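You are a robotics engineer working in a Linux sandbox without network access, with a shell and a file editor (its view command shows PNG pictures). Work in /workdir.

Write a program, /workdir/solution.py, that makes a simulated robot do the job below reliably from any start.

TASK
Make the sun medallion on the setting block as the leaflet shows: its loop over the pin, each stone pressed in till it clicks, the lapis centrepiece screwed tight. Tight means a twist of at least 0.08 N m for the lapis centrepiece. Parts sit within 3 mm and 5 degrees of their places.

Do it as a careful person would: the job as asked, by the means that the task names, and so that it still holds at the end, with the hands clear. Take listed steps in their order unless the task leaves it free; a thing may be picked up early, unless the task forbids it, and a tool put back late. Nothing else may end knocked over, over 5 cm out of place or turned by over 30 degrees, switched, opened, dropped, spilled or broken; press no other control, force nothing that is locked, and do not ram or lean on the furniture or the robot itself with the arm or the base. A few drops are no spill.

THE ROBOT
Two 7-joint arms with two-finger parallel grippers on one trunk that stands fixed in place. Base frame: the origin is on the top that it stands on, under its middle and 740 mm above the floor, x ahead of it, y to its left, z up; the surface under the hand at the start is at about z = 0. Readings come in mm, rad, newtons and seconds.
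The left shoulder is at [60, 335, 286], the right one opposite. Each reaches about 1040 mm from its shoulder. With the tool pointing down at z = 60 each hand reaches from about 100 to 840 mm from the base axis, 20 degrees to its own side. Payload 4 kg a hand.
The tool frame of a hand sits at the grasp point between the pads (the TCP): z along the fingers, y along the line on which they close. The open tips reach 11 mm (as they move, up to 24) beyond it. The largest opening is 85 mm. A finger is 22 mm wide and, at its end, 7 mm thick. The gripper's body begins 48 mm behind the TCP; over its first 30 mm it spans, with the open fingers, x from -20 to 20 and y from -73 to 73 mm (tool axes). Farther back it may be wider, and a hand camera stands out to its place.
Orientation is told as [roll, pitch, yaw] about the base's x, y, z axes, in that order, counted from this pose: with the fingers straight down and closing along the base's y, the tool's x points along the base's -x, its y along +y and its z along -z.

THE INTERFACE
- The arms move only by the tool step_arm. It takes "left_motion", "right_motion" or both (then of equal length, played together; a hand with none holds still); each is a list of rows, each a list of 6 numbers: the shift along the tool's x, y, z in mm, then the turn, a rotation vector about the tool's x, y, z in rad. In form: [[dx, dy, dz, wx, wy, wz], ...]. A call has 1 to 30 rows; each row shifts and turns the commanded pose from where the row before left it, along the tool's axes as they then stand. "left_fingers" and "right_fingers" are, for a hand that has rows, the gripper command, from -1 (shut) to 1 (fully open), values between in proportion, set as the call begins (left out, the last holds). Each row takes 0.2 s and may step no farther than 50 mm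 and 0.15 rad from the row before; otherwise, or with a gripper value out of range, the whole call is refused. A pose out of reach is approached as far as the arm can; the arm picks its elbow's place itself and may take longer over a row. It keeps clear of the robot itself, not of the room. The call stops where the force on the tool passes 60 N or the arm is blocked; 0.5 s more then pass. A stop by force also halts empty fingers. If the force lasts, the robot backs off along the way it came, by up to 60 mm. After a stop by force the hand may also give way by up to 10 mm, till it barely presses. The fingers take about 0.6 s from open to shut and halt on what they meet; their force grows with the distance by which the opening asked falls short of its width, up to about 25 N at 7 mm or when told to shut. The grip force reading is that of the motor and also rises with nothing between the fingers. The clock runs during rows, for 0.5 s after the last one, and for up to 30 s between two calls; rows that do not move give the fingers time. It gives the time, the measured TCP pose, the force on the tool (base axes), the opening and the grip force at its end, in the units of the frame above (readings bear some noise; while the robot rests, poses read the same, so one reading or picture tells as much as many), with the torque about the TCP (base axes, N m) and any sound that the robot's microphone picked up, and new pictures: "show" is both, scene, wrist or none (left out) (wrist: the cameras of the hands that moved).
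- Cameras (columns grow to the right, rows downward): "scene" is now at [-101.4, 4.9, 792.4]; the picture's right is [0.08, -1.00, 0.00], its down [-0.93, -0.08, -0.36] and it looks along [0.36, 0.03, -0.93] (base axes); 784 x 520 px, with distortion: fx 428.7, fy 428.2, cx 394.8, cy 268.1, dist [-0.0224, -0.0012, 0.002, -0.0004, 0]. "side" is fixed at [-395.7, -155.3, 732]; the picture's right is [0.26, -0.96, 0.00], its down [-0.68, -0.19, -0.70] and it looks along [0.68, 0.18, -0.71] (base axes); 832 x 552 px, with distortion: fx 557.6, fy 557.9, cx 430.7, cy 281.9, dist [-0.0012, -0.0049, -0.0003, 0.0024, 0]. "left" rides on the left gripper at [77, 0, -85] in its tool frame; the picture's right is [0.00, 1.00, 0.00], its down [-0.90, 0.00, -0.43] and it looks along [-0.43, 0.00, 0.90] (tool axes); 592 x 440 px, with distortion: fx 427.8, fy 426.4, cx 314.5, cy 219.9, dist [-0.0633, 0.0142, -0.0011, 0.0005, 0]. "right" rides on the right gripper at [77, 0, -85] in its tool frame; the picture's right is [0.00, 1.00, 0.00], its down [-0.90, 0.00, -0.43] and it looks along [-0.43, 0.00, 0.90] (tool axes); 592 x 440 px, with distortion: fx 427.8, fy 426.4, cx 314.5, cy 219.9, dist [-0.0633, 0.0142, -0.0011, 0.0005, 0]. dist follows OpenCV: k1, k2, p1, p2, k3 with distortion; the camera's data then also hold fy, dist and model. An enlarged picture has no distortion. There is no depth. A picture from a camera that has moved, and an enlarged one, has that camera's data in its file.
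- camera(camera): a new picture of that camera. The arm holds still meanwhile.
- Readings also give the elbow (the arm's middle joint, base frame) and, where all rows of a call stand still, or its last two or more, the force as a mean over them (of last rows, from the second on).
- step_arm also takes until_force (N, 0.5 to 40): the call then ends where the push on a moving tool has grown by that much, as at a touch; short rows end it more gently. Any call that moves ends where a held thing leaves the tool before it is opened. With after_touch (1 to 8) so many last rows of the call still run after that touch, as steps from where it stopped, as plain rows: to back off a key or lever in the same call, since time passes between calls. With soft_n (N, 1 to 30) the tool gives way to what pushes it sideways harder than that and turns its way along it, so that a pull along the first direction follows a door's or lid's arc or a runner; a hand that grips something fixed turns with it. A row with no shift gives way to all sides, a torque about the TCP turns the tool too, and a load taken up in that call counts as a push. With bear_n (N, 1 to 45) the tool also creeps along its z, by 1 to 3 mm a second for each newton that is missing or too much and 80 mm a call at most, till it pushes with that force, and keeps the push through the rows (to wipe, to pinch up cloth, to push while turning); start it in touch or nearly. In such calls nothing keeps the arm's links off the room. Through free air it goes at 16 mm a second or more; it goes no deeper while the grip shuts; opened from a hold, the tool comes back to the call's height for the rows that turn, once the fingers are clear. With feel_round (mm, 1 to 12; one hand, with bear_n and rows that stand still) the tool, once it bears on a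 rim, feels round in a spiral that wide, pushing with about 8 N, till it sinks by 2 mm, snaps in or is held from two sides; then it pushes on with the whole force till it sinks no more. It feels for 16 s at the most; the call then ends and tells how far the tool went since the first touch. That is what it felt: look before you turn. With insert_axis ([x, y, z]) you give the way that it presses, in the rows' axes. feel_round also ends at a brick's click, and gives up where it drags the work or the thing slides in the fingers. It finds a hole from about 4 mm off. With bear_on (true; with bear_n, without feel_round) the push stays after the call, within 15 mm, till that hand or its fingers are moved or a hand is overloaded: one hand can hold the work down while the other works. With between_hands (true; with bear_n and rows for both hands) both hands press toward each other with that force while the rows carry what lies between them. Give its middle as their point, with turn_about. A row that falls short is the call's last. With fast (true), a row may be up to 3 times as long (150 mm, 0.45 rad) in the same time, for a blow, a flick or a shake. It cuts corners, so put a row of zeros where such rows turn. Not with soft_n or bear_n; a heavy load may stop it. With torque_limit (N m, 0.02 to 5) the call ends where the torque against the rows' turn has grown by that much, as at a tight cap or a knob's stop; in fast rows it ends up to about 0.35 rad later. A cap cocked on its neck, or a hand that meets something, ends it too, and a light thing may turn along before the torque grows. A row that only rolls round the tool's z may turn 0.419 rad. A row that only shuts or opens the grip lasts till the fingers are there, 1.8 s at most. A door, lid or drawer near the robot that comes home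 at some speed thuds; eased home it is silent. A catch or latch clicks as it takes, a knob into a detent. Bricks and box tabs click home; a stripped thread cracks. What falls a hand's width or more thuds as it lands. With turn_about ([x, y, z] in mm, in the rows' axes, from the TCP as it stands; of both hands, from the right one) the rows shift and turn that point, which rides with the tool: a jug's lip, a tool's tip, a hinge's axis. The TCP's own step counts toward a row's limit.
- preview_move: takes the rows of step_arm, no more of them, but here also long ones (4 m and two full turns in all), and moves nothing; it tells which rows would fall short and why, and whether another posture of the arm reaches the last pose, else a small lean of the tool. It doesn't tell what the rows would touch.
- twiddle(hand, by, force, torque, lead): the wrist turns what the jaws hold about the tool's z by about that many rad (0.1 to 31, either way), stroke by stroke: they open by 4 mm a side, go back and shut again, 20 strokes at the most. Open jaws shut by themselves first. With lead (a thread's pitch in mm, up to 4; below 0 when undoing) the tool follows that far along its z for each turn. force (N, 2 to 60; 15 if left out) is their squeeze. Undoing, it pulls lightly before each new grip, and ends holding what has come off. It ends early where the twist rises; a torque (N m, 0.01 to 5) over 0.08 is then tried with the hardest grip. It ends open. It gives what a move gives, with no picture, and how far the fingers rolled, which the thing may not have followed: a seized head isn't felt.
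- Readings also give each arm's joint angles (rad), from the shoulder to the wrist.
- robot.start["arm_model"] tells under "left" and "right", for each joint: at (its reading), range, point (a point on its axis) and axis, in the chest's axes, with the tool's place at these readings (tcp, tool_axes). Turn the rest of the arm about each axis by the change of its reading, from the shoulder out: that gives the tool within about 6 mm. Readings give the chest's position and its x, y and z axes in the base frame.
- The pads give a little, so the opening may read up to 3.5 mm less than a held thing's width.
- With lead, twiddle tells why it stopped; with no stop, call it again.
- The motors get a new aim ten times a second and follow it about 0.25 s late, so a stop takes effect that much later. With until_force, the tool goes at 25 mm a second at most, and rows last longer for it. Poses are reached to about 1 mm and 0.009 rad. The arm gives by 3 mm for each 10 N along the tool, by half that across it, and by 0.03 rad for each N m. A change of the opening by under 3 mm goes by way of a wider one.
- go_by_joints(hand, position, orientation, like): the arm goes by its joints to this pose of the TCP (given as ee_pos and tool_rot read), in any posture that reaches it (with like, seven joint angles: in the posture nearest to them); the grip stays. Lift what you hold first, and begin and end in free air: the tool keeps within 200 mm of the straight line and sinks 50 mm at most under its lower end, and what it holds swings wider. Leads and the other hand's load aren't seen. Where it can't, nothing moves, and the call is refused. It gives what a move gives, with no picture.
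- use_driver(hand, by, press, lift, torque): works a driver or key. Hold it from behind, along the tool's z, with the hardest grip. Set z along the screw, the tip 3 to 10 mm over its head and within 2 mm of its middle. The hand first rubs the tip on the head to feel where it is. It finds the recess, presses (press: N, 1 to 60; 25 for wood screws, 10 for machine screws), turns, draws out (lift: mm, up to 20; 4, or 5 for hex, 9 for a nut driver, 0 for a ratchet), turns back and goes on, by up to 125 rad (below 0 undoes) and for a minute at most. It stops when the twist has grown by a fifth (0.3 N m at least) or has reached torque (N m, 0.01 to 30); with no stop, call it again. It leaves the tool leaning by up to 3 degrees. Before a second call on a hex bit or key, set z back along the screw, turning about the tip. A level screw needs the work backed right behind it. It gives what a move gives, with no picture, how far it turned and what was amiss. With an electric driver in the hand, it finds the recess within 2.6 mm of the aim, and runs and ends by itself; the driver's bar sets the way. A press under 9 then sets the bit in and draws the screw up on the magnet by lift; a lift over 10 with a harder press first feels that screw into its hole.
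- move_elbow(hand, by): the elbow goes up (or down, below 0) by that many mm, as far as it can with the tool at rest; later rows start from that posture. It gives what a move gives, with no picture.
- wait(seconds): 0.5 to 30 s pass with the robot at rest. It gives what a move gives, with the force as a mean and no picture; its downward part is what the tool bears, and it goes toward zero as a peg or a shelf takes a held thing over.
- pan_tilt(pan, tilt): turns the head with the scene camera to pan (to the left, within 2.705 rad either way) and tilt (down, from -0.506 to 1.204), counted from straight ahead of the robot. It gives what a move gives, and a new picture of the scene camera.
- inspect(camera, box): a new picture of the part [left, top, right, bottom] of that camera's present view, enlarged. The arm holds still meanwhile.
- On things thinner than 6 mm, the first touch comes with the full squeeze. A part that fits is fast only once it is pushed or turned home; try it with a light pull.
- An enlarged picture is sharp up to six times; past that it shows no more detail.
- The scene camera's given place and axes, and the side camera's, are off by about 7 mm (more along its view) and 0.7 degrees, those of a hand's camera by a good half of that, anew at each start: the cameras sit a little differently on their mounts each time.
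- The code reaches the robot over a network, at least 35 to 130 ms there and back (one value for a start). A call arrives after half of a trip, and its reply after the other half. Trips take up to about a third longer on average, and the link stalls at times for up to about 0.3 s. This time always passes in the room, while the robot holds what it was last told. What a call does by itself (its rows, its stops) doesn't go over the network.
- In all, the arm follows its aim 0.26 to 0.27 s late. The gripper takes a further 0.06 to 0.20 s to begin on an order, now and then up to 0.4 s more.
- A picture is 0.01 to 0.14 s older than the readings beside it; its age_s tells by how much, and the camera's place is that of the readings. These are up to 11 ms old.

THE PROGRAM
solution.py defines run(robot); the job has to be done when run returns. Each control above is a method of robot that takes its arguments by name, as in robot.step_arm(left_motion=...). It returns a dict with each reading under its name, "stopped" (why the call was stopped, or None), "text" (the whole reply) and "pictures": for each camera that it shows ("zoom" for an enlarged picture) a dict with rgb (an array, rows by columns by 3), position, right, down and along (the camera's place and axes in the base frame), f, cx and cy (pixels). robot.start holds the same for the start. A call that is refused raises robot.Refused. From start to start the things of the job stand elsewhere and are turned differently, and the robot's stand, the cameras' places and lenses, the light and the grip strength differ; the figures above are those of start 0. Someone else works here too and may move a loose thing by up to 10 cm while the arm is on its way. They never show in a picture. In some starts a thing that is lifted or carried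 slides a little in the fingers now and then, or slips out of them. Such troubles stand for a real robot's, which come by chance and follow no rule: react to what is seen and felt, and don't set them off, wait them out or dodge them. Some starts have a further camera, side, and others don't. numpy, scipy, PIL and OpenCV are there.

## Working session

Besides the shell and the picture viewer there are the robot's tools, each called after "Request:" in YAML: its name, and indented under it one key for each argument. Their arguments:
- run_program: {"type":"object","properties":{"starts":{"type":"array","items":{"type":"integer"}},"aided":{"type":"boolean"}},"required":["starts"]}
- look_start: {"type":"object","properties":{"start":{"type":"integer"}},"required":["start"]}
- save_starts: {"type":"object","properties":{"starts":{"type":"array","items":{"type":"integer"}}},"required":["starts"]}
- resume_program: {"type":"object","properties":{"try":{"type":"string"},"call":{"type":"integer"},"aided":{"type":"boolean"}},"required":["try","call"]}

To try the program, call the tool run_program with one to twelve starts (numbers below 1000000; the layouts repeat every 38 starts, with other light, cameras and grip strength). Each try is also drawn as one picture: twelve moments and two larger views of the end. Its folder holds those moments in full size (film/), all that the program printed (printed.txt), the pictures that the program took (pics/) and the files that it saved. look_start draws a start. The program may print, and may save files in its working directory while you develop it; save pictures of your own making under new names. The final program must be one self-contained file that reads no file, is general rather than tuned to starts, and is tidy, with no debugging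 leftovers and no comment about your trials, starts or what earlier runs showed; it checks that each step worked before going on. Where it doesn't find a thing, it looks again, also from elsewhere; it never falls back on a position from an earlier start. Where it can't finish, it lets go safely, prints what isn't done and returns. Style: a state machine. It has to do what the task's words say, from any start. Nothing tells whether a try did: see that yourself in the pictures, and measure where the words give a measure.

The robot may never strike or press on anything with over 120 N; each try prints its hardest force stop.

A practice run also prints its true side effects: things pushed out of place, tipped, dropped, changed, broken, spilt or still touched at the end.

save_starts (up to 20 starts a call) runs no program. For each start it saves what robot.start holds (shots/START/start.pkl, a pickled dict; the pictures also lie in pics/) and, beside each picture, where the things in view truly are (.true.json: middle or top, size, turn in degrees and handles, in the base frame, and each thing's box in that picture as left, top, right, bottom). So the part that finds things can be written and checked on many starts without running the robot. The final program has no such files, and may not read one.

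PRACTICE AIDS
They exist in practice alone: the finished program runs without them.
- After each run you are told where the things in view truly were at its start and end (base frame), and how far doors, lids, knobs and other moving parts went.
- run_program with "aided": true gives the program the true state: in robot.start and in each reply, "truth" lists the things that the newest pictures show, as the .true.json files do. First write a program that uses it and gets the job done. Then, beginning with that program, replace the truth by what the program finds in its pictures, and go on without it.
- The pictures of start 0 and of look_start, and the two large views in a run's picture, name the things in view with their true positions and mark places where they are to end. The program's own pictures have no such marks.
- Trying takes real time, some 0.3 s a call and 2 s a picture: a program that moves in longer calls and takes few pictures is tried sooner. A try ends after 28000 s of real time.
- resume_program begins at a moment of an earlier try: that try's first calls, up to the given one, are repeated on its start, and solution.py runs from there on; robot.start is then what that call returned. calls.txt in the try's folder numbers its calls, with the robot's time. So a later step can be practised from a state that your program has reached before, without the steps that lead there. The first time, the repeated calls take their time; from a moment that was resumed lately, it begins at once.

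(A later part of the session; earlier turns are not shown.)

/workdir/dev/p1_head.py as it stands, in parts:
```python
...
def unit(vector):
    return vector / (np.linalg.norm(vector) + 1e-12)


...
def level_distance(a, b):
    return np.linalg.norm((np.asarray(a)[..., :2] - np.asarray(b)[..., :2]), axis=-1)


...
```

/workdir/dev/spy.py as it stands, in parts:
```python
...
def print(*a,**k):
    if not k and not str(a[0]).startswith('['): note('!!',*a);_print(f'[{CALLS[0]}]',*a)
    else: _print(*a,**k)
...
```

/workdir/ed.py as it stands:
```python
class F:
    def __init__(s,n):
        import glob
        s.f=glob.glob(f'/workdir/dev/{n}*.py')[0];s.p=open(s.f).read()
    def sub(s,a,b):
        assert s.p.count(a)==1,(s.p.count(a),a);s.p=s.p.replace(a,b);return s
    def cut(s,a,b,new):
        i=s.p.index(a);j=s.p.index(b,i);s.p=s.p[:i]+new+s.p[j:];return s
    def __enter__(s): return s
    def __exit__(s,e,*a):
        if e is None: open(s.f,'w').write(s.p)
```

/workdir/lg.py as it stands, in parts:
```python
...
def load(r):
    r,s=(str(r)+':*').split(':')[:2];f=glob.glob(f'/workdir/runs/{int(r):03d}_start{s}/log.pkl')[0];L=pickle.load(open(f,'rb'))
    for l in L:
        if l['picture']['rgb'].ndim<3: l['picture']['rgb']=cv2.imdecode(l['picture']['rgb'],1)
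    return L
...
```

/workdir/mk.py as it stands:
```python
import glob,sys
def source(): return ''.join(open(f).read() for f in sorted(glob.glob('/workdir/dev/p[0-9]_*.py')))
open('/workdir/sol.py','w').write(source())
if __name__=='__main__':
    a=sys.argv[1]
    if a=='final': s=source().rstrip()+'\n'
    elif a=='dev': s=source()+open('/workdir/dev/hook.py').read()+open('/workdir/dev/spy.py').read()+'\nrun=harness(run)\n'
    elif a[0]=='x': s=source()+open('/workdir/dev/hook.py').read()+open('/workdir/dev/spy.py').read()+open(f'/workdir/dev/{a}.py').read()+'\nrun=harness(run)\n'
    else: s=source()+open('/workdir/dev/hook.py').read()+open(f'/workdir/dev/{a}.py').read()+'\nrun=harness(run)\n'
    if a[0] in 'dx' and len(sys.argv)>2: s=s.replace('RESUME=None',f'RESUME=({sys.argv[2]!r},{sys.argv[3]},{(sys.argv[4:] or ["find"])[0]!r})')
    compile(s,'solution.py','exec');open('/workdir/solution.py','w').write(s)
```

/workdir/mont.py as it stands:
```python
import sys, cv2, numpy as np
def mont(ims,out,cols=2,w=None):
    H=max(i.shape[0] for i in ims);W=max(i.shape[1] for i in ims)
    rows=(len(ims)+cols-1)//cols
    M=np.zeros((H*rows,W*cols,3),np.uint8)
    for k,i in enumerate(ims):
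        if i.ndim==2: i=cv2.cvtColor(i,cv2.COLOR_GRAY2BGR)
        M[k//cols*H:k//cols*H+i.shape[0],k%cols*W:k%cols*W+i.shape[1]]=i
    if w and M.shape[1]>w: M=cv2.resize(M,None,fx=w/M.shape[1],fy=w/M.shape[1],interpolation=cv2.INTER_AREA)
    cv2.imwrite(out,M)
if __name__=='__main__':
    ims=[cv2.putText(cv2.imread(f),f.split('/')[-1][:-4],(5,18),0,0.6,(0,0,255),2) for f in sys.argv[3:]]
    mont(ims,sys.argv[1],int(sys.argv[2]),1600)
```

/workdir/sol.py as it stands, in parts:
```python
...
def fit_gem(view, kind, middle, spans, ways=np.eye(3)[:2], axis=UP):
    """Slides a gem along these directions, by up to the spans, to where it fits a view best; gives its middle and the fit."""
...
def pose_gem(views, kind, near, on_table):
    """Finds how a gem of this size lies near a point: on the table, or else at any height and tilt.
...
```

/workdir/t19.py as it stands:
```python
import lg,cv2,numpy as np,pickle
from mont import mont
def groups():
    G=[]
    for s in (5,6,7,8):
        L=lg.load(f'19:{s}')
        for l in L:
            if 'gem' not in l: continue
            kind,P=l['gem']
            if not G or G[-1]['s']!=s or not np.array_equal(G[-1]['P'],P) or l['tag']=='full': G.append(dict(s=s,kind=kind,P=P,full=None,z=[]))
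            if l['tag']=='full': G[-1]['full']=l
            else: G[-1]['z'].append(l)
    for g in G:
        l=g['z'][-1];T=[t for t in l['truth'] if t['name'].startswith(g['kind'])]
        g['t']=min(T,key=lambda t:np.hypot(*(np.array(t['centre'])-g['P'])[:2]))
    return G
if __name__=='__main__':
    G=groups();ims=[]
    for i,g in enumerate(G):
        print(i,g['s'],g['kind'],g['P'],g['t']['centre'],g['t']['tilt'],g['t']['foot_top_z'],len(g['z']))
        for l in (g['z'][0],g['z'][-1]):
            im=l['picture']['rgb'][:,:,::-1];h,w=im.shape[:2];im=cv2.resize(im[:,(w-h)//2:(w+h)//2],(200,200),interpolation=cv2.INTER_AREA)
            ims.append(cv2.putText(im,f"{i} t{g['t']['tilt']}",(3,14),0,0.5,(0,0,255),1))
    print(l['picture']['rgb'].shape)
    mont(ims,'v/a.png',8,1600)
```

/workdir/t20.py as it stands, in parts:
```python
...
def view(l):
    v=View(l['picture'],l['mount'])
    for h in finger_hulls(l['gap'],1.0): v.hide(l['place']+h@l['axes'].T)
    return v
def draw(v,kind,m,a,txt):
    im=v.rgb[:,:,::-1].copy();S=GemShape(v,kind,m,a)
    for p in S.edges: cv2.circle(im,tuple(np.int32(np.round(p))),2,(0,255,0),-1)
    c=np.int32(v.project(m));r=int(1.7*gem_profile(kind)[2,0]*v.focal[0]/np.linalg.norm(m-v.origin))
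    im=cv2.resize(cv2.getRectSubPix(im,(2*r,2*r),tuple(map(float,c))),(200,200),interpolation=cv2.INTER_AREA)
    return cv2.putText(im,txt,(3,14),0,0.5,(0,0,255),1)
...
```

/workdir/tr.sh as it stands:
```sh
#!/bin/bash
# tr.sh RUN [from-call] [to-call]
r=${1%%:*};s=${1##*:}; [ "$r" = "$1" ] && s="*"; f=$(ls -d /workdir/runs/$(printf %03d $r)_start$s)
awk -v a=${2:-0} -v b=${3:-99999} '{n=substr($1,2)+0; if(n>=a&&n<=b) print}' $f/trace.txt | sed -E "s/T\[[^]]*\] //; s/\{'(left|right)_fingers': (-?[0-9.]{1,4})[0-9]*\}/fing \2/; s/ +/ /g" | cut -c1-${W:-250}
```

```bash
cd /workdir && W=165 ./tr.sh 34:59 365 465 | grep -E "==|pose_gem|!!|choose" | cut -c1-110 | head -60; echo; W=165 ./tr.sh 34:59 205 255 | grep -E "==|pose_gem|!!|find_gems|heard" | cut -c1-150 | head -50; cat lg.py | head -30; sed -n 1,25p t47.py
```

```text
[365] > choose_grip left [ 187.92 -236.62 26.42] [ 0. -8.59 -105. ] gap 39.0
[365] == grasp ('lapis', None)
[367] > pose_gem ([ 184.67 -244.66 10. ] [ 0. 0. -1.] 0.591 lapis)
[368] == approach ('lapis', None)
[368] > choose_grip left [ 186.61 -237.42 26.42] [ 0. -8.59 -105. ] gap 39.0
[370] > choose_grip left [ 186.61 -237.42 26.42] [ 0. -8.59 -105. ] gap 39.0
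[370] == grasp ('lapis', None)
[372] > pose_gem ([ 184.67 -244.66 10. ] [ 0. 0. -1.] 0.608 lapis)
[372] > pose_gem ([ 184.67 -244.66 10. ] [ 0. 0. -1.] 0.598 lapis)
[375] == put_down ('lapis', None)
[383] == approach ('lapis', None)
[383] > choose_grip left [ 179.13 -234.94 26.42] [ -0. -8.59 -30. ] gap 39.0
[386] > choose_grip left [ 182.76 -254.17 26.42] [ 0. -8.59 -45. ] gap 39.0
[388] > choose_grip left [ 182.76 -254.17 26.42] [ 0. -8.59 -45. ] gap 39.0
[388] == grasp ('lapis', None)
[390] > pose_gem ([ 183.83 -256.05 10. ] [ 0. 0. -1.] 0.595 lapis)
[391] == approach ('lapis', None)
[391] > choose_grip left [ 178.54 -250.75 26.42] [ 0. -8.59 -45. ] gap 39.0
[393] > choose_grip left [ 178.54 -250.75 26.42] [ 0. -8.59 -45. ] gap 39.0
[393] == grasp ('lapis', None)
[395] > pose_gem ([ 183.54 -255.76 10. ] [ 0. 0. -1.] 0.538 lapis)
[395] > pose_gem ([ 183.54 -255.76 10. ] [ 0. 0. -1.] 0.561 lapis)
[398] == put_down ('lapis', None)
[406] == approach ('lapis', None)
[406] > choose_grip left [ 178.77 -235.52 26.42] [ -0. -8.59 -30. ] gap 39.0
[409] > choose_grip left [ 178.77 -235.52 26.42] [ -0. -8.59 -30. ] gap 39.0
[409] == grasp ('lapis', None)
[411] > pose_gem ([ 188.97 -237.95 13.08] [ 0.6 -0.44 -0.67] 0.849 howlite)
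[412] == approach ('lapis', None)
[412] > choose_grip left [ 195.02 -242.36 26.42] [ 0. -8.59 144. ] gap 39.0
[415] > choose_grip left [ 189.68 -244.1 26.42] [ 0. -8.59 144. ] gap 39.0
[415] == grasp ('lapis', None)
[417] > pose_gem ([ 187.91 -239.19 13.9 ] [-0.03 -1. 0. ] 0.623 lapis)
[418] == approach ('lapis', None)
[418] > choose_grip left [ 187.91 -239.19 25.04] [ 0. 0. 135.] gap 41.0
[420] > choose_grip left [ 185.03 -244.3 25.04] [ 0. 0. 88.01] gap 36.0
[422] > choose_grip left [ 187.05 -246.56 26.42] [ 0. -8.59 88.01] gap 39.0
[425] > choose_grip left [ 187.05 -244.95 26.42] [ 0. -8.59 88.01] gap 39.0
[425] == grasp ('lapis', None)
[427] > pose_gem ([ 188.62 -239.36 13.9 ] [ 0.03 -1. 0. ] 0.658 lapis)
[427] > pose_gem ([ 188.11 -239.36 13.9 ] [-0.03 -1. 0. ] 0.629 lapis)
[431] == put_down ('lapis', None)
[437] == approach ('lapis', None)
[437] > choose_grip left [ 142.63 -143.01 26.44] [ 0. 0. 15.] gap 39.0
[440] > choose_grip left [ 146.35 -133.62 26.44] [ 0. 0. 15.] gap 39.0
[440] == grasp ('lapis', None)
[442] > pose_gem ([ 145.55 -134.13 10. ] [0. 0. 1.] 1.001 lapis)
[445] == carry_gem ('lapis', None)
[446] == start_thread ('lapis', None)
[453] == tighten ('lapis', None)
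[460] == inspect 
[464] !! The medallion is finished.

[206] == put_down ('lapis', None)
[207] go_by r t399.4 p[153.8, -105.1, 257.4] r[-0.004, -0.197, -2.077] F[-0.1, 1.2, -0.1] g12.3/2.8 q7 -0.07 ['heard: thud']
[208] !! Setback: the right arm was stopped: stopped (right hand): the held thing left the tool; the commanded pose is now the measured one
[208] == recover ('lapis', None)
[210] == peer_at ('lapis', None) [-54.89 75.79 0. ]
[212] > find_gems ()
[212] == peer_at ('lapis', None) [ 144.52 -104.86 0. ]
[214] > find_gems ((None [ 159.41 -120.12 0. ]))
[214] == peer_at ('lapis', None) [ 124.39 -144.8 0. ]
[216] > find_gems ((None [ 158.68 -120.71 0. ]))
[216] == peer_at ('lapis', None) [-55.08 15.79 0. ]
[219] > find_gems ()
[219] == approach ('lapis', None)
[223] > find_gems ((None [ 159.28 -119.39 0. ]))
[223] == grasp ('lapis', None)
[225] > pose_gem ([ 158.03 -119.61 10. ] [ 0. 0. -1.] 0.373 lapis)
[226] == approach ('lapis', None)
[228] > find_gems ((None [ 159.25 -119.39 0. ]))
[228] == grasp ('lapis', None)
[230] > pose_gem ([ 158.03 -119.9 10. ] [ 0. 0. -1.] 0.42 lapis)
[230] > pose_gem ([ 158.03 -119.61 10. ] [ 0. 0. -1.] 0.381 lapis)
[233] == put_down ('lapis', None)
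[240] == approach ('lapis', None)
[242] > find_gems ((howlite [ 207.57 -153.23 0. ]))
[243] > pose_gem ([ 191.97 -154.13 10. ] [0. 0. 1.] 0.123 howlite)
[243] == peer_at ('lapis', None) [ 184.39 -144.99 0. ]
[245] > find_gems ((None [ 203.86 -151.3 0. ]))
[245] == peer_at ('lapis', None) [ 184.13 -224.99 0. ]
[247] > find_gems ((howlite [ 210.56 -152.81 0. ]))
[247] == peer_at ('lapis', None) [244.65 -65.19 0. ]
[249] > find_gems ((None [ 204.29 -153.11 0. ]))
[249] == peer_at ('lapis', None) [ 284.2 -205.32 0. ]
[251] > find_gems ((None [ 204.86 -153.23 0. ]))
[251] == approach ('lapis', None)
[253] > find_gems ((None [ 204.01 -151.3 0. ]))
[253] == grasp ('lapis', None)
[255] > pose_gem ([ 203.94 -155.14 13.08] [-0. -0.75 -0.67] 0.444 howlite)
import pickle,cv2,sys,glob,numpy as np
from mont import mont
def load(r):
    r,s=(str(r)+':*').split(':')[:2];f=glob.glob(f'/workdir/runs/{int(r):03d}_start{s}/log.pkl')[0];L=pickle.load(open(f,'rb'))
    for l in L:
        if l['picture']['rgb'].ndim<3: l['picture']['rgb']=cv2.imdecode(l['picture']['rgb'],1)
    return L
if __name__=='__main__':
    L=load(sys.argv[1]);idx=[int(a) for a in sys.argv[3:]] or range(len(L))
    mont([cv2.putText(L[i]['picture']['rgb'][:,:,::-1].copy(),f"{i} {L[i]['tag']} z{L[i]['place'][2]:.0f}",(5,18),0,0.6,(0,0,255),2) for i in idx],'v/a.png',int(sys.argv[2]),1700)
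from t20 import *
import lg,re,glob,os,pickle
def howl():
    if os.path.exists('howl.pkl'): return pickle.load(open('howl.pkl','rb'))
    out=[]
    for i,g in enumerate(groups()):
        if g['kind']=='howlite':
            for l in g['z'][:2]: out.append((f'g{i}',l,g['P'],g['t']['tilt']))
    for d in sorted(glob.glob('runs/02[2-9]*')):
        if not os.path.exists(d+'/trace.txt'): continue
        T=open(d+'/trace.txt').read();ms=list(re.finditer(r'pic (\d+) examine\n\[\d+\]\s+> pose_gem \(\[(.*?)\] \[(.*?)\] (\S+) howlite\)',T))
        if not ms: continue
        L=lg.load(d[5:8]+':'+d.split('start')[1])
        for m in ms[:8]:
            l=L[int(m[1])];mid=np.array(m[2].split(),float);tilt=np.degrees(np.arccos(float(m[3].split()[2])))
            if l['truth']:
                t=min(l['truth'],key=lambda t:np.linalg.norm(np.array(t['centre'])-mid))
                if 'howl' not in t['name'] or np.linalg.norm(np.array(t['centre'])-mid)>5: continue
                tilt=t['tilt']
            out.append((d[5:]+':'+m[1],l,mid,tilt))
    pickle.dump(out,open('howl.pkl','wb'));return out
if __name__=='__main__':
  for n,l,P,tilt in howl():
    if 20<tilt<160: continue
    v=view(l);F=GemFinder(v,P,0.18);o=[]
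```

```bash
cd /workdir && ls runs/034_start59/*.pkl | sed 's/.*\///' | tr '\n' ' '; cat > t50.py <<'EOF'
from t20 import *
import lg
L=lg.load('34:59');ims=[]
T=(np.array([193.5,-271.7,13.08]),unit(np.array([-0.66,0.34,-0.67])))
for i in (73,75,77,79,83,85,87,89):
    l=L[i];v=view(l)
    m,a,sc,k=pose_gem([v],'lapis',T[0],True)
    m2,f2=fit_gem(v,'lapis',T[0],(2.,2.),axis=T[1])
    print(i,round(l['place'][2]),m,a,round(sc,2),k,'| true',m2,round(f2,2))
    ims.append(draw(v,'lapis',m,a,f'{i} {sc:.2f}'))
for i in (61,63,65,91):
    l=L[i];v=view(l);near={61:[203.9,-155,13],63:[200,-154,13],65:[200,-154,13],91:[184.5,-244.5,10]}[i]
    m,a,sc,k=pose_gem([v],'lapis',np.array(near,float),True);ims.append(draw(v,'lapis',m,a,f'{i} {sc:.2f}'))
mont(ims,'v/a.png',6,1500)
EOF
python3 t50.py
```

```text
first.pkl job104.pkl job118.pkl job134.pkl job149.pkl job164.pkl job180.pkl job196.pkl job210.pkl job212.pkl job214.pkl job216.pkl job219.pkl job240.pkl job243.pkl job245.pkl job247.pkl job249.pkl job251.pkl job282.pkl job286.pkl job288.pkl job290.pkl job293.pkl job295.pkl job31.pkl job314.pkl job318.pkl job349.pkl job355.pkl job357.pkl job359.pkl job361.pkl job363.pkl job383.pkl job406.pkl job437.pkl job460.pkl job51.pkl job62.pkl job64.pkl job78.pkl job92.pkl log.pkl 73 106 [ 194.23 -271.41   13.08] [-0.63  0.4  -0.67] 0.77 lapis | true [ 193.98 -272.5    13.08] 0.78
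75 105 [ 199.9  -274.03   10.  ] [ 0.  0. -1.] 0.5 howlite | true [ 193.74 -271.62   13.08] 0.41
77 105 [ 193.5  -270.61   13.08] [-0.63  0.4  -0.67] 0.84 lapis | true [ 193.26 -271.3    13.08] 0.82
79 105 [ 199.61 -274.39   10.  ] [ 0.  0. -1.] 0.48 howlite | true [ 193.66 -271.3    13.08] 0.44
83 58 [ 193.43 -270.83   13.08] [-0.63  0.4  -0.67] 0.72 lapis | true [ 193.02 -271.38   13.08] 0.8
85 105 [ 199.61 -274.32   10.  ] [ 0.  0. -1.] 0.49 howlite | true [ 193.9  -271.54   13.08] 0.41
87 58 [ 193.79 -271.92   13.08] [-0.69  0.28 -0.67] 0.79 lapis | true [ 193.82 -271.7    13.08] 0.77
89 57 [ 194.01 -270.61   13.08] [-0.6   0.44 -0.67] 0.88 howlite | true [ 193.98 -271.46   13.08] 0.84
```

View /workdir/v/a.png

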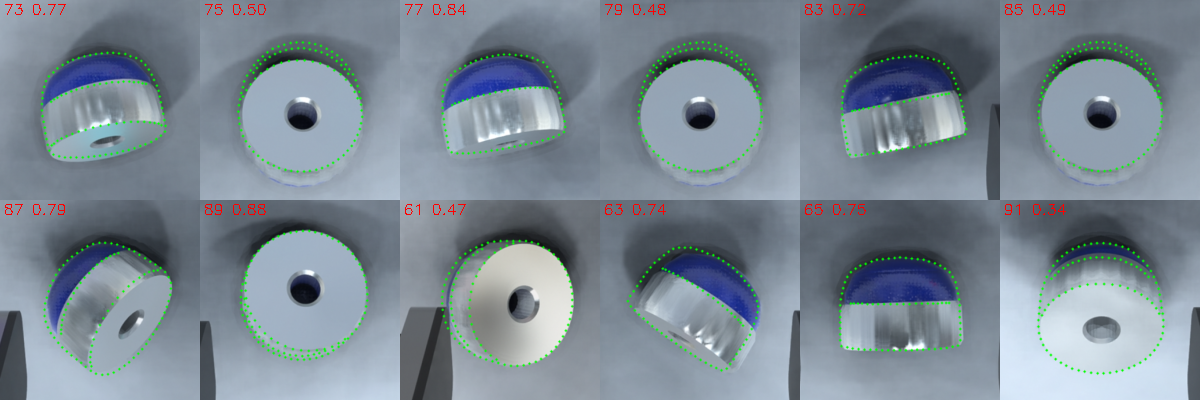

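```bash
cd /workdir && cat > /tmp/e.py <<'EOF'
from ed import F
with F('p6') as f:
    f.sub('''            if part.views and level_distance(middle, part.middle) < 4:
                # From its crown, a gem on its side looks much like an upright one; several views tell them apart.
                middle, axis, _, _ = pose_gem(part.views + [view], part.kind, middle, True)
                middle, fit = fit_gem(view, part.kind, middle, (2.0, 2.0), axis=axis)
            else:
                part.views = []
            part.views = part.views[-1:] + [view]
''','''            earlier, part.views = part.views, [view]
            if earlier and level_distance(middle, part.middle) < part.radius:
                # From its crown or its base, a gem that has tipped looks much like one that stands; several views tell.
                joint, joint_axis, _, _ = pose_gem(earlier + [view], part.kind, (middle + part.middle) / 2, True)
                joint, joint_fit = fit_gem(view, part.kind, joint, (2.0, 2.0), axis=joint_axis)
                if joint_fit > 0.6 * fit:
                    middle, axis, fit, part.views = joint, joint_axis, joint_fit, [earlier[-1], view]
''')
    f.sub('''        part.examined = True
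        return True
''','''        part.examined = True
        self.room.drop_doubles()
        return True
''')
    f.sub('''            for lean, spare, need in ((-0.15, 11, 4.0), (0.0, 8, 2.0)):
''','''            steep = [(-0.4, 11, 4.0)] if part.kind == "lapis" and z < -0.3 else []
            for lean, spare, need in steep + [(-0.15, 11, 4.0), (0.0, 8, 2.0)]:
''')
    f.sub("state, patience = self.survey, 50","state, patience = self.survey, 80")
    f.sub("if self.setbacks > 12 or","if self.setbacks > 20 or")
    f.sub("if self.trips > 30:","if self.trips > 45:")
with F('p5') as f:
    f.sub('''                self.loose.remove(gem)

''','''                self.loose.remove(gem)
        self.drop_doubles()

    def drop_doubles(self):
        """Forgets a howlite that is only the metal base of a gem that has tipped over."""
        tipped = [gem for gem in self.loose if gem.tipped]
        self.loose = [part for part in self.loose if part.kind != "howlite" or part.tipped
                      or all(level_distance(gem.middle, part.middle) > gem.radius + 2 for gem in tipped)]

''')
EOF
python3 /tmp/e.py && cat dev/hook.py | sed -n 1,58p && sed -n 45,70p dev/spy.py
```

```text
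# ======== development harness (not part of the final program)
import pickle, sys, time, traceback, re
np.set_printoptions(precision=2, suppress=True, linewidth=200)
LOG=[];TRACE=[];CALLS=[0]
_vi=View.__init__
def _init(self,picture,*a,**k):
    _vi(self,picture,*a,**k);self.picture=picture
View.__init__=_init
_look=Hand.look
def _lk(self,*a,**k):
    v=_look(self,*a,**k)
    p=dict(v.picture);p['rgb']=cv2.imencode('.png',p['rgb'])[1]
    LOG.append(dict(tag=sys._getframe(1).f_code.co_name,call=CALLS[0],hand=self.name,place=self.place,axes=self.axes,gap=self.gap,picture=p,mount=self.mount.copy(),calibrated=self.calibrated,truth=Proxy.truth))
    note('   pic',len(LOG)-1,LOG[-1]['tag'])
    return v
Hand.look=_lk
def note(*a):
    TRACE.append(f'[{CALLS[0]}] '+' '.join(f'{x:.2f}' if isinstance(x,(float,np.floating)) else str(x) for x in a))
def say(*a):
    note(*a);print(TRACE[-1])
class Proxy:
    truth=None
    def __init__(s,r): s.r=r;s.start=r.start;s.Refused=r.Refused;Proxy.truth=r.start.get('truth');s.t=0
    def __getattr__(s,n):
        f=getattr(s.r,n)
        def g(**k):
            CALLS[0]+=1
            try: st=f(**k)
            except s.Refused as e: note(n,'REFUSED',e);raise
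            if st.get('truth'): Proxy.truth=st['truth']
            h=k.get('hand') or ('left' if 'left_motion' in k else 'right' if 'right_motion' in k else None)
            if h and h+'_ee_pos' in st:
                s.t=st['time_s']
                ex=[l for l in st['text'].split('\n') if l and not re.match(r'(time_s|(left|right)_(ee_pos|tool_rot|force|mean force|wrist_torque|finger_gap|finger_force|joint angles|elbow)|(left|right) joints allow[^:]*|chest position|chest axes|head pan, tilt): [-0-9., \[\]]*$',l) and l!=st['stopped']]
                o={a:b for a,b in k.items() if a not in('hand','position','orientation','like','left_motion','right_motion')}
                note(f"  {n[:5]} {h[0]} t{st['time_s']} p{st[h+'_ee_pos']} r{st[h+'_tool_rot']} F{st[h+'_force']} T{st[h+'_wrist_torque']} g{st[h+'_finger_gap']}/{st[h+'_finger_force']} q7 {st[h+'_joint angles'][6]}"+(f" {st[h+'_joint angles']} el{st[h+'_elbow']}" if n=='twiddle' else ''),o or '',(st['stopped'] or '').replace('the force on the tool changed by as much as was asked; the commanded pose now lies on the row\'s line, as far along as the tool got','touch'),ex or '')
            return st
        return g
def dump():
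    pickle.dump(LOG,open('log.pkl','wb'));open('trace.txt','w').write('\n'.join(TRACE)+'\n')
def harness(f):
    def run(robot):
        t0=time.time();p=Proxy(robot)
        try: f(p)
        except Exception: traceback.print_exc(file=sys.stdout)
        finally: dump();print(f'calls {CALLS[0]} pics {len(LOG)} sim {p.t} real {time.time()-t0:.0f} cpu {time.process_time():.0f}')
    return run
def keep(name,room,*hands,**more):
    pickle.dump(dict(room={k:((v.foot,v.facing) if k=='leaflet' else v) for k,v in room.__dict__.items()},hands={h.name:dict(mount=h.mount,calibrated=h.calibrated,parked=h.parked,aim=h.aim,aim_axes=h.aim_axes,load=h.load) for h in hands},more=more),open(f'{name}.pkl','wb'));say('kept',name,'at call',CALLS[0])
def pair(robot,room):
    L,R=Hand(robot,'left',room),Hand(robot,'right',room);L.other,R.other=R,L;return L,R
def restore(robot,path,first):
    d=pickle.load(open(path,'rb'));room=Room();room.__dict__.update(d['room']);room.leaflet=Leaflet(*room.leaflet)
    st=pickle.load(open(first,'rb'));pics=st['pictures'];st.update(robot.start);st['pictures']=pics;robot.start=st
    L,R=pair(robot,room)
    for h in(L,R): h.__dict__.update(d['hands'][h.name])
    return room,L,R,d['more']
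_hv=Job.head_view
def _headv(self,picture,*a,**k):
    p=dict(picture);p['rgb']=cv2.imencode('.png',p['rgb'])[1];LOG.append(dict(tag='head',call=CALLS[0],hand='scene',place=np.zeros(3),picture=p));note('   pic',len(LOG)-1,'head');return _hv(self,picture,*a,**k)
Job.head_view=_headv
_print=print
def print(*a,**k):
    if not k and not str(a[0]).startswith('['): note('!!',*a);_print(f'[{CALLS[0]}]',*a)
    else: _print(*a,**k)
RESUME=None
if RESUME:
    def run(robot):
        folder,call,state=RESUME
        class U(pickle.Unpickler):
            def persistent_load(s,i): return robot
        job=_rich(U(open(f'/workdir/runs/{folder}/job{call}.pkl','rb')).load(),{});CALLS[0]=call
        fresh=pickle.load(open(f'/workdir/runs/{folder}/first.pkl','rb'));robot.start=fresh
        new=Job(robot)
        for o,n in [(job,new),(job.room,new.room)]+list(zip(job.hands,new.hands)):
            for k,v in n.__dict__.items(): o.__dict__.setdefault(k,v)
        job.room.outlines=[o for o in job.room.outlines if isinstance(o,Part)];job.phantoms=[o for o in job.phantoms if isinstance(o,Part)]
        if job.steps: job.plan_searches()
        job.survey=getattr(job,state);job.work()
else:
    _run=run
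    def run(robot):
        pickle.dump(dict(robot.start),open('first.pkl','wb'));_run(robot)
```

```bash
cd /workdir && cat > /tmp/e.py <<'EOF'
from ed import F
with F('p5') as f:
    f.sub('''if part.kind != "howlite" or part.tipped
''','''if part.kind != "howlite" or part.tipped or part.examined
''')
EOF
python3 /tmp/e.py && python3 mk.py dev 034_start59 282
```

```text
(no output)
```

Request:
resume_program:
  try: "034_start59"
  call: 282

```text
start 59: the program ran to its end; ended at 979 s after 184 calls; force stops 0; side effects: none; picture: runs/035_start59/film.png
truly, at the start (base frame, mm): brass sun plate middle [104.0, 193.0, 10.0], turned 179.0 degrees; carnelian stone middle [139.0, -136.0, 7.0], turned -177.0 degrees; carnelian stone middle [216.0, -92.0, 7.0], turned 35.0 degrees; howlite stone middle [-75.0, -202.0, 7.0], turned -111.0 degrees; howlite stone middle [91.0, -43.0, 7.0], turned -138.0 degrees; turquoise stone middle [226.0, -137.0, 7.0], turned -61.0 degrees; turquoise stone middle [239.0, -293.0, 7.0], turned 73.0 degrees; amethyst stone middle [186.0, -212.0, 7.0], turned -22.0 degrees; amethyst stone middle [202.0, 115.0, 7.0], turned 32.0 degrees; lapis centrepiece middle [-65.0, 64.0, 10.0], turned 24.0 degrees; leaflet middle [380.0, 14.0, 133.0], turned -87.0 degrees
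truly, at the end (base frame, mm): brass sun plate middle [184.0, 14.0, 56.0], turned -90.0 degrees; carnelian stone middle [218.0, 1.0, 56.0], turned 135.0 degrees; carnelian stone middle [218.0, 29.0, 56.0], turned 20.0 degrees; howlite stone middle [198.0, -19.0, 56.0], turned -58.0 degrees; howlite stone middle [198.0, 48.0, 56.0], turned -101.0 degrees; turquoise stone middle [170.0, 48.0, 56.0], turned -30.0 degrees; turquoise stone middle [170.0, -19.0, 56.0], turned 12.0 degrees; amethyst stone middle [150.0, 0.0, 56.0], turned -14.0 degrees; amethyst stone middle [150.0, 28.0, 56.0], turned 17.0 degrees; lapis centrepiece middle [180.0, -268.0, 10.0], turned -175.0 degrees
[338] Setback: the lapis isn't where it was
[466] Setback: the left arm finds no free way
[466] Stopping: no lapis was found
[466] Not done: lapis
[466] An arm stays over the table: the left arm finds no free way
[466] calls 466 pics 67 sim 978.8 real 1457 cpu 1212
```

```bash
cd /workdir && W=200 ./tr.sh 35:59 282 375 | grep -v "step_" | cut -c1-170 | head -120
```

```text
[282] == approach ('lapis', None)
[282] > choose_grip left [ 178.65 -235.36 26.42] [ -0. -8.59 -30. ] gap 39.0
[283] go_by l t554.4 p[185.3, -229.1, 259.6] r[-0.531, 1.082, 0.986] F[0.4, -0.5, 0.1] g39.5/0.1 q7 0.094 
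[284] go_by l t561.2 p[168.0, -229.5, 105.6] r[0.002, -0.152, -0.523] F[-0.6, -0.9, 0.5] g39.5/0.0 q7 2.201 
[285] pic 0 look_round
[285] > find_gems ((howlite [ 176. -263.77 0. ]))
[286] pic 1 examine
[286] > pose_gem ([ 187.24 -238.09 10. ] [0. 0. 1.] 0.117 howlite)
[286] == peer_at ('lapis', None) [ 184.07 -244.99 0. ]
[287] go_by l t564.7 p[177.0, -232.9, 158.3] r[0.0, -0.002, -1.049] F[-0.7, 0.2, -0.1] g39.5/0.1 q7 2.798 
[288] pic 2 look_round
[288] > find_gems ((None [ 182.21 -260.38 0. ]))
[288] == peer_at ('lapis', None) [ 183.81 -324.99 0. ]
[289] go_by l t569.2 p[231.9, -297.4, 148.6] r[-0.002, 0.449, 0.525] F[0.1, 0.7, -0.2] g39.5/0.1 q7 1.58 
[290] pic 3 look_round
[290] > find_gems ((None [ 183.69 -266.84 0. ]))
[290] == peer_at ('lapis', None) [ 124.33 -164.8 0. ]
[291] go_by l t572.4 p[215.5, -16.9, 330.4] r[-0.001, 0.003, 0.33] F[0.1, 0.3, 0.3] g39.5/0.0 q7 1.663 
[292] go_by l t574.4 p[109.9, -165.1, 158.3] r[0.004, -0.002, 0.0] F[0.2, 0.1, 0.2] g39.5/0.0 q7 1.644 
[293] pic 4 look_round
[293] > find_gems ((None [ 177.37 -259.03 0. ]))
[293] == peer_at ('lapis', None) [ 284.2 -205.32 0. ]
[294] go_by l t576.3 p[269.9, -205.1, 158.1] r[0.003, 0.002, 0.002] F[0.4, 0.3, -1.1] g39.5/0.0 q7 1.937 
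[295] pic 5 look_round
[295] > find_gems ((None [ 191.45 -264.94 0. ]))
[295] == approach ('lapis', None)
[295] > choose_grip left [ 172.25 -257.28 26.42] [ 0. -8.59 -60. ] gap 39.0
[296] go_by l t579.6 p[166.3, -246.9, 105.4] r[-0.002, -0.147, -1.047] F[-0.1, -0.2, 0.2] g39.5/0.1 q7 2.735 
[297] pic 6 look_round
[297] > find_gems ((None [ 182.08 -262.88 0. ]))
[297] > choose_grip left [ 172.25 -257.28 26.42] [ 0. -8.59 -60. ] gap 39.0
[297] == grasp ('lapis', None)
[299] pic 7 examine
[299] > pose_gem ([ 183.2 -265.88 13.08] [ 0.6 -0.44 -0.67] 0.549 howlite)
[300] == approach ('lapis', None)
[300] > choose_grip left [ 189.26 -270.28 26.42] [ 0. -8.59 144. ] gap 39.0
[301] go_by l t585.8 p[215.5, -16.5, 330.5] r[0.002, -0.002, -0.733] F[0.2, -0.1, 0.2] g39.5/0.1 q7 2.724 
[302] go_by l t596.4 p[198.8, -277.3, 105.8] r[0.002, -0.15, 2.515] F[-0.7, -0.1, -0.3] g39.5/0.0 q7 -0.661 
[303] pic 8 look_round
[303] > find_gems ((lapis [ 187.42 -267.11 0. ]))
[303] > choose_grip left [ 193.47 -271.52 26.42] [ 0. -8.59 144. ] gap 39.0
[303] == grasp ('lapis', None)
[305] pic 9 examine
[305] > pose_gem ([ 184.22 -266.09 13.08] [ 0.63 -0.4 -0.67] 0.839 lapis)
[305] > pose_gem ([ 183.13 -265.8 13.08] [ 0.6 -0.44 -0.67] 0.572 lapis)
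[305] > fit_gem ([ 184.49 -266.76 13.08] 0.655)
[309] == put_down ('lapis', None)
[310] go_by l t615.6 p[185.2, -228.6, 257.7] r[-0.532, 1.077, 0.984] F[0.2, 0.2, 0.5] g28.5/38.0 q7 0.098 
[311] go_by l t617.8 p[185.1, -229.0, 108.1] r[-0.01, 1.152, 1.559] F[-0.1, 0.5, -0.5] g28.5/37.6 q7 0.065 
[315] == approach ('lapis', None)
[315] > choose_grip left [ 178.93 -235.47 26.42] [ -0. -8.59 -30. ] gap 39.0
[316] go_by l t627.1 p[185.5, -227.0, 259.9] r[-0.534, 1.078, 0.977] F[-0.3, -0.2, -0.3] g39.3/0.0 q7 0.091 
[317] go_by l t634.0 p[168.6, -229.9, 105.7] r[0.0, -0.152, -0.52] F[0.2, -0.4, 0.1] g39.3/0.1 q7 2.206 
[318] pic 10 look_round
[318] > find_gems ((howlite [ 182.88 -272.33 0. ]))
[319] pic 11 examine
[319] > pose_gem ([ 188.32 -244.23 10. ] [0. 0. 1.] 0.11 howlite)
[319] == peer_at ('lapis', None) [ 184.07 -244.99 0. ]
[320] go_by l t637.4 p[176.6, -232.1, 158.1] r[0.002, 0.002, -1.046] F[0.6, 0.5, 0.2] g39.3/0.1 q7 2.787 
[321] pic 12 look_round
[321] > find_gems ((None [ 181.77 -267.26 0. ]))
[321] == peer_at ('lapis', None) [ 244. -265.19 0. ]
[322] go_by l t639.5 p[231.8, -258.1, 158.1] r[0.0, 0.003, -0.524] F[0.3, 0.8, -0.3] g39.3/0.1 q7 2.4 
[323] pic 13 look_round
[323] > find_gems ((None [ 181.77 -269.08 0. ]))
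[323] == peer_at ('lapis', None) [ 124.33 -164.8 0. ]
[324] go_by l t642.0 p[111.5, -157.7, 159.2] r[-0.002, 0.0, -0.523] F[0.0, 0.1, 0.5] g39.3/0.1 q7 2.183 
[325] pic 14 look_round
[325] > find_gems ()
[325] == peer_at ('lapis', None) [ 284.2 -205.32 0. ]
[326] go_by l t643.8 p[272.0, -198.1, 158.7] r[-0.002, 0.004, -0.524] F[0.2, -0.2, 0.4] g39.5/0.0 q7 2.468 
[327] pic 15 look_round
[327] > find_gems ((None [ 181.35 -268.78 0. ]))
[327] == approach ('lapis', None)
[327] > choose_grip left [ 186.15 -259.65 26.42] [ 0. -8.59 -45. ] gap 39.0
[328] go_by l t645.6 p[177.5, -251.6, 105.0] r[0.0, -0.15, -0.789] F[-0.5, 0.0, -0.2] g39.4/0.1 q7 2.485 
[329] pic 16 look_round
[329] > find_gems ((None [ 182.06 -267.57 0. ]))
[329] > choose_grip left [ 186.15 -259.65 26.42] [ 0. -8.59 -45. ] gap 39.0
[329] == grasp ('lapis', None)
[331] pic 17 examine
[331] > pose_gem ([ 183.38 -270.47 13.08] [ 0.57 -0.48 -0.67] 0.382 howlite)
[332] == approach ('lapis', None)
[332] > choose_grip left [ 189.11 -275.29 26.42] [ 0. -8.59 139.99] gap 39.0
[333] go_by r t652.0 p[106.7, -451.5, 439.7] r[-0.002, -0.002, 2.508] F[0.3, 0.1, 0.8] g39.1/0.1 q7 0.459 
[334] go_by l t654.3 p[215.1, -16.3, 329.5] r[0.0, 0.0, -0.483] F[0.1, -0.2, 0.0] g39.0/0.1 q7 2.485 
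[335] go_by l t663.9 p[198.4, -283.1, 105.1] r[0.002, -0.15, 2.44] F[0.6, -0.6, -0.3] g39.0/0.1 q7 -0.595 
[336] pic 18 look_round
[336] > find_gems ((None [ 180.43 -268.05 0. ]))
[336] > choose_grip left [ 189.11 -275.29 26.42] [ 0. -8.59 139.99] gap 39.0
[336] == grasp ('lapis', None)
[338] pic 19 examine
[338] > pose_gem ([ 179.67 -266.69 10. ] [ 0. 0. -1.] 0.431 lapis)
[338] > pose_gem ([ 181.01 -269.38 10. ] [ 0. 0. -1.] 0.383 lapis)
[338] > fit_gem ([ 179.65 -267.38 10. ] 0.283)
[338] !! Setback: the lapis isn't where it was
[338] == recover ('lapis', None)
[339] == inspect ('lapis', None)
[341] go_by l t678.0 p[208.5, 8.4, 134.6] r[-0.003, 0.0, -1.838] F[-0.5, 0.2, -0.5] g85.2/0.0 q7 -2.419 
[343] pic 20 look_from
[343] > fit_plate ([183.44 14.03 46. ] [0. 0. 0.12] 0.814)
[343] > kind_at carnelian
[343] > kind_at carnelian
[343] > kind_at howlite
[343] > kind_at howlite
[343] > kind_at turquoise
[343] > kind_at turquoise
[343] > kind_at amethyst
[343] > kind_at amethyst
[343] == peer_at ('lapis', None) [ 184. -264.99 0. ]
[344] go_by l t682.1 p[191.0, -252.2, 158.7] r[0.002, 0.002, -2.091] F[0.1, 0.2, -0.2] g85.2/0.1 q7 -2.403 
[345] pic 21 look_round
[345] > find_gems ((None [ 180.68 -267.51 0. ]))
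[345] == peer_at ('lapis', None) [ 244.26 -185.19 0. ]
[346] go_by l t683.8 p[251.2, -172.0, 158.7] r[0.003, -0.002, -2.091] F[-0.6, -0.4, 0.2] g85.2/0.1 q7 -2.26 
[347] pic 22 look_round
[347] > find_gems ((None [ 183.52 -264.71 0. ]))
[347] == peer_at ('lapis', None) [ 103.94 -284.73 0. ]
[348] go_by l t686.5 p[145.2, -213.6, 136.2] r[-0.004, -0.448, -2.092] F[-0.6, -0.5, 0.2] g85.2/0.0 q7 -2.082 
[349] pic 23 look_round
```

```bash
cd /workdir && W=200 ./tr.sh 35:59 376 470 | grep -v "step_" | grep -v "pic " | cut -c1-150 | awk '{k=$2" "$3; if(k==p){c++}else{if(c)print "   x"c; c=0; print}; p=k}' | tail -75
```

```text
[415] == peer_at ('lapis', None) [85.05 55.33 0. ]
[416] go_by r t843.0 p[84.9, 69.6, 158.8] r[0.004, -0.002, -1.573] F[0.8, -0.7, 0.0] g36.9/0.0 q7 0.052 
[417] > find_gems ()
[417] == peer_at ('lapis', None) [ 44.78 -24.54 0. ]
[418] go_by r t846.3 p[126.9, -24.4, 136.4] r[0.0, -0.45, -3.141] F[-0.4, -0.2, -0.7] g36.9/0.1 q7 -0.738 
[419] > find_gems ()
[419] == peer_at ('lapis', None) [44.98 35.46 0. ]
[420] go_by r t848.5 p[182.9, -56.4, 179.8] r[0.0, -0.005, -2.538] F[-0.1, -0.4, 0.1] g36.9/0.0 q7 -0.539 
   x1
[422] > find_gems ()
[422] == peer_at ('lapis', None) [ 5.05 55.59 0. ]
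[423] go_by r t851.7 p[12.2, 67.7, 158.8] r[0.004, 0.002, -2.098] F[0.8, 0.6, -1.2] g36.9/0.1 q7 -0.667 
[424] > find_gems ()
[424] == peer_at ('lapis', None) [85.05 55.33 0. ]
[425] go_by r t853.6 p[92.6, 67.6, 158.3] r[0.0, 0.002, -2.098] F[-0.1, 0.2, 0.2] g36.9/0.0 q7 -0.454 
[426] > find_gems ()
[426] == peer_at ('lapis', None) [104.65 -64.73 0. ]
[427] go_by r t855.6 p[111.9, -52.5, 159.0] r[0.0, 0.004, -2.1] F[-0.4, -0.2, 0.0] g36.9/0.0 q7 -0.351 
[428] > find_gems ((None [67.55 -2.72 0. ]))
[428] == peer_at ('lapis', None) [165.37 155.07 0. ]
[429] go_by l t858.2 p[186.2, 298.4, 439.7] r[-0.002, -0.002, -1.531] F[-0.5, 0.1, -0.1] g85.2/0.0 q7 -1.979 
[430] go_by r t860.8 p[178.1, 162.4, 158.6] r[-0.003, -0.002, -2.616] F[0.9, 1.0, 1.7] g36.9/0.0 q7 -0.81 
[431] > find_gems ()
[431] == peer_at ('lapis', None) [-35.28 -44.28 0. ]
[432] go_by r t867.6 p[74.8, -121.2, 259.9] r[0.002, 0.002, -0.838] F[0.1, 0.0, -0.1] g36.9/0.2 q7 0.801 
   x2
[435] > find_gems ()
[435] == peer_at ('lapis', None) [-54.56 175.79 0. ]
[436] go_by r t877.1 p[2.1, -128.6, 259.8] r[-0.002, 0.004, 0.052] F[0.7, 0.7, -0.9] g36.9/0.0 q7 1.326 
   x2
[439] > find_gems ()
[439] == peer_at ('lapis', None) [-174.82 96.18 0. ]
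[440] go_by r t888.4 p[-119.5, 96.0, 149.4] r[0.004, 0.449, 0.0] F[0.1, -0.3, 0.3] g36.9/0.0 q7 1.688 
[441] > find_gems ()
[441] == peer_at ('lapis', None) [ 184.13 -224.99 0. ]
[442] go_by r t894.1 p[-88.5, 95.7, 212.5] r[-0.449, 0.005, -1.565] F[0.7, 0.1, 0.1] g36.9/0.0 q7 0.119 
   x1
[444] > find_gems ()
[444] == peer_at ('lapis', None) [225.83 294.87 0. ]
[445] go_by l t901.1 p[106.8, 451.4, 439.6] r[-0.002, -0.003, -0.07] F[-0.1, 0.6, 0.1] g85.2/0.1 q7 -1.97 
[446] go_by r t902.5 p[242.2, -128.0, 199.7] r[0.002, -0.445, -2.103] F[-0.8, -0.4, 0.0] g36.9/0.0 q7 0.12 
   x1
[448] > find_gems ()
[448] == peer_at ('lapis', None) [104.85 -4.73 0. ]
[449] go_by r t911.2 p[97.2, 7.8, 158.2] r[0.004, 0.004, -1.047] F[0.3, -1.5, 0.2] g36.9/0.1 q7 0.639 
[450] > find_gems ()
[450] == peer_at ('lapis', None) [224.65 -65.12 0. ]
[451] go_by r t917.0 p[239.8, -65.6, 158.1] r[0.0, -0.003, -3.136] F[0.8, -0.3, 0.2] g36.9/0.1 q7 -0.939 
[452] > find_gems ()
[452] == peer_at ('lapis', None) [-115.67 -164.02 0. ]
[453] go_by r t921.0 p[2.0, -128.2, 260.3] r[0.004, 0.004, -1.536] F[-0.4, -0.7, 0.1] g36.9/0.1 q7 -0.246 
   x2
[456] > find_gems ()
[456] == peer_at ('lapis', None) [44.98 35.46 0. ]
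[457] go_by r t928.2 p[-63.4, -160.1, 260.2] r[0.001, 0.004, -1.459] F[0.4, 0.2, -0.3] g36.9/0.0 q7 -0.515 
   x2
[460] > find_gems ()
[460] == peer_at ('lapis', None) [-53.98 355.79 0. ]
[461] go_by r t936.8 p[185.7, -298.3, 440.2] r[0.0, 0.0, 2.943] F[-0.2, -0.2, 0.4] g36.9/0.2 q7 -0.538 
[462] go_by l t943.6 p[-125.4, 396.8, 396.1] r[-0.021, -0.447, -0.487] F[-0.3, -0.6, -0.4] g85.2/0.1 q7 0.087 
   x1
[464] > find_gems ()
[464] == peer_at ('lapis', None) [ 5.05 55.59 0. ]
   x7
[465] go_by l t978.8 p[-235.3, 407.3, 136.0] r[0.0, -0.449, -1.049] F[0.4, -0.5, 0.1] g85.2/0.0 q7 0.468 
[466] > find_gems ()
[466] == peer_at ('lapis', None) [ 3.61 -384.41 0. ]
   x6
[466] == look_from_head ('lapis', None) True
[466] !! Setback: the left arm finds no free way
[466] == recover ('lapis', None)
[466] !! Stopping: no lapis was found
[466] == give_up ('lapis', None)
[466] !! Not done: lapis
[466] !! An arm stays over the table: the left arm finds no free way
```

```bash
cd /workdir && cat dev/x4.py; sed -n 1,20p t34.py; ls runs/035_start59/*.pkl | sed 's/.*\///' | tr '\n' ' ' | cut -c1-900; cat > t51.py <<'EOF'
from t20 import *
import lg
L=lg.load('35:59');ims=[]
for i,near in ((7,[183,-266,13]),(9,[184,-266,13]),(17,[180,-268,10]),(19,[180,-268,10])):
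    l=L[i];v=view(l)
    m,a,sc,k=pose_gem([v],'lapis',np.array(near,float),True);print(i,m,a,sc);ims.append(draw(v,'lapis',m,a,f'{i} {sc:.2f}'))
L=lg.load('34:59')
for i,near in ((75,[194,-272,13]),(89,[194,-272,13]),(61,[201,-154,13]),(91,[184.5,-244.5,10])):
    l=L[i];v=view(l)
    m,a,sc,k=pose_gem([v],'lapis',np.array(near,float),True);print(i,m,a,sc);ims.append(draw(v,'lapis',m,a,f'{i} {sc:.2f}'))
mont(ims,'v/a.png',4,1200)
EOF
python3 t51.py
```

```text
def run(robot):
    job=Job(robot);pickle.dump(dict(robot.start),open('first.pkl','wb'))
    rng=np.random.default_rng(int(abs(robot.start['left_ee_pos'][0])*10));left=dict(plate=1,carnelian=1,howlite=1,turquoise=1,amethyst=1,lapis=1)
    def drop(place,axes):
        h=job.hand;q,c=h.try_poses(place,axes,[0])
        if c[0]<0: return
        h.travel(place,axes,q[0]);job.check_hold();left[job.kind]-=1
        h.set_gap(job.held.width+14);h.look()
        T=[t for t in Proxy.truth if job.kind in t['name']];t=min(T,key=lambda t:level_distance(t['centre'],job.room.block)+(999 if any(level_distance(g.place,t['centre'])<3 for g in job.room.fitted) else 0)) if T else None
        say('DROP',job.kind,'off',(place-job.room.block)[:2],'->',t and (np.array(t['centre']),np.array(t['centre'])-job.room.block,t.get('tilt'),t.get('yaw')))
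        raise Trouble('dropped')
    cg,lp=job.carry_gem,job.lay_plate
    def carry_gem():
        if left[job.kind]>0:
            places,axes,joints,clear=job.ways_to_set(job.hand,job.held.place);i=clear.argmax()
            drop(places[i]+rng.uniform(0,1)**1.3*70*radial(np.arctan2(*(job.hand.place-places[i])[1::-1])+rng.uniform(-.5,.5)),axes[i])
        return cg()
    def lay_plate():
        if left['plate']>0:
            p,a=job.plate_grip(28);u=rng.uniform(0,1)**1.5
            drop(p+u*70*unit(at_height(job.hand.place-p,0)),turn(u*rng.uniform(-1,1))@a)
        return lp()
    Job.carry_gem,Job.lay_plate=(lambda s:carry_gem()),(lambda s:lay_plate())
    job.work()
import mk,pickle,sys,glob
import sol
from sol import *
from t11 import Fake
np.set_printoptions(precision=2,suppress=True,linewidth=200)
def _rich(o,memo):
    if isinstance(o,dict) and '__class' in o:
        if id(o) not in memo:
            x=memo[id(o)]=object.__new__(getattr(sol,o['__class']));x.__dict__.update({k:_rich(v,memo) for k,v in o.items() if k!='__class'});x.views=[]
        return memo[id(o)]
    if isinstance(o,list): return [_rich(v,memo) for v in o]
    return o
def job_at(run,s,call):
    d=f'/workdir/runs/{run:03d}_start{s}';robot=Fake(pickle.load(open(d+'/first.pkl','rb')))
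    class U(pickle.Unpickler):
        def persistent_load(s,i): return robot
    job=_rich(U(open(f'{d}/job{call}.pkl','rb')).load(),{});new=Job(robot)
    for o,n in [(job,new),(job.room,new.room)]+list(zip(job.hands,new.hands)):
        for k,v in n.__dict__.items(): o.__dict__.setdefault(k,v)
    return job
job282.pkl job286.pkl job288.pkl job290.pkl job293.pkl job295.pkl job315.pkl job319.pkl job321.pkl job323.pkl job325.pkl job327.pkl job339.pkl job343.pkl job345.pkl job347.pkl job349.pkl job355.pkl job357.pkl job359.pkl job361.pkl job364.pkl job368.pkl job372.pkl job376.pkl job378.pkl job380.pkl job384.pkl job386.pkl job389.pkl job393.pkl job397.pkl job410.pkl job415.pkl job417.pkl job419.pkl job422.pkl job424.pkl job426.pkl job428.pkl job431.pkl job435.pkl job439.pkl job441.pkl job444.pkl job448.pkl job450.pkl job452.pkl job456.pkl job460.pkl job464.pkl job466.pkl log.pkl 
7 [ 183.29 -266.29   13.08] [ 0.63 -0.4  -0.67] 0.5342082381248474
9 [ 184.29 -266.     13.08] [ 0.63 -0.4  -0.67] 0.8414710596486186
17 [ 181.09 -269.38   10.  ] [ 0.  0. -1.] 0.5760855331214865
19 [ 179.42 -266.98   10.  ] [ 0.  0. -1.] 0.42702519553825935
75 [ 199.82 -274.11   10.  ] [ 0.  0. -1.] 0.5006699562072754
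89 [ 194.   -270.98   13.08] [-0.63  0.4  -0.67] 0.8874753073558821
61 [ 200.78 -153.49   13.08] [-0.57 -0.48 -0.67] 0.47163689136505127
91 [ 183.7  -243.41   10.  ] [ 0.  0. -1.] 0.3429415728088416
```

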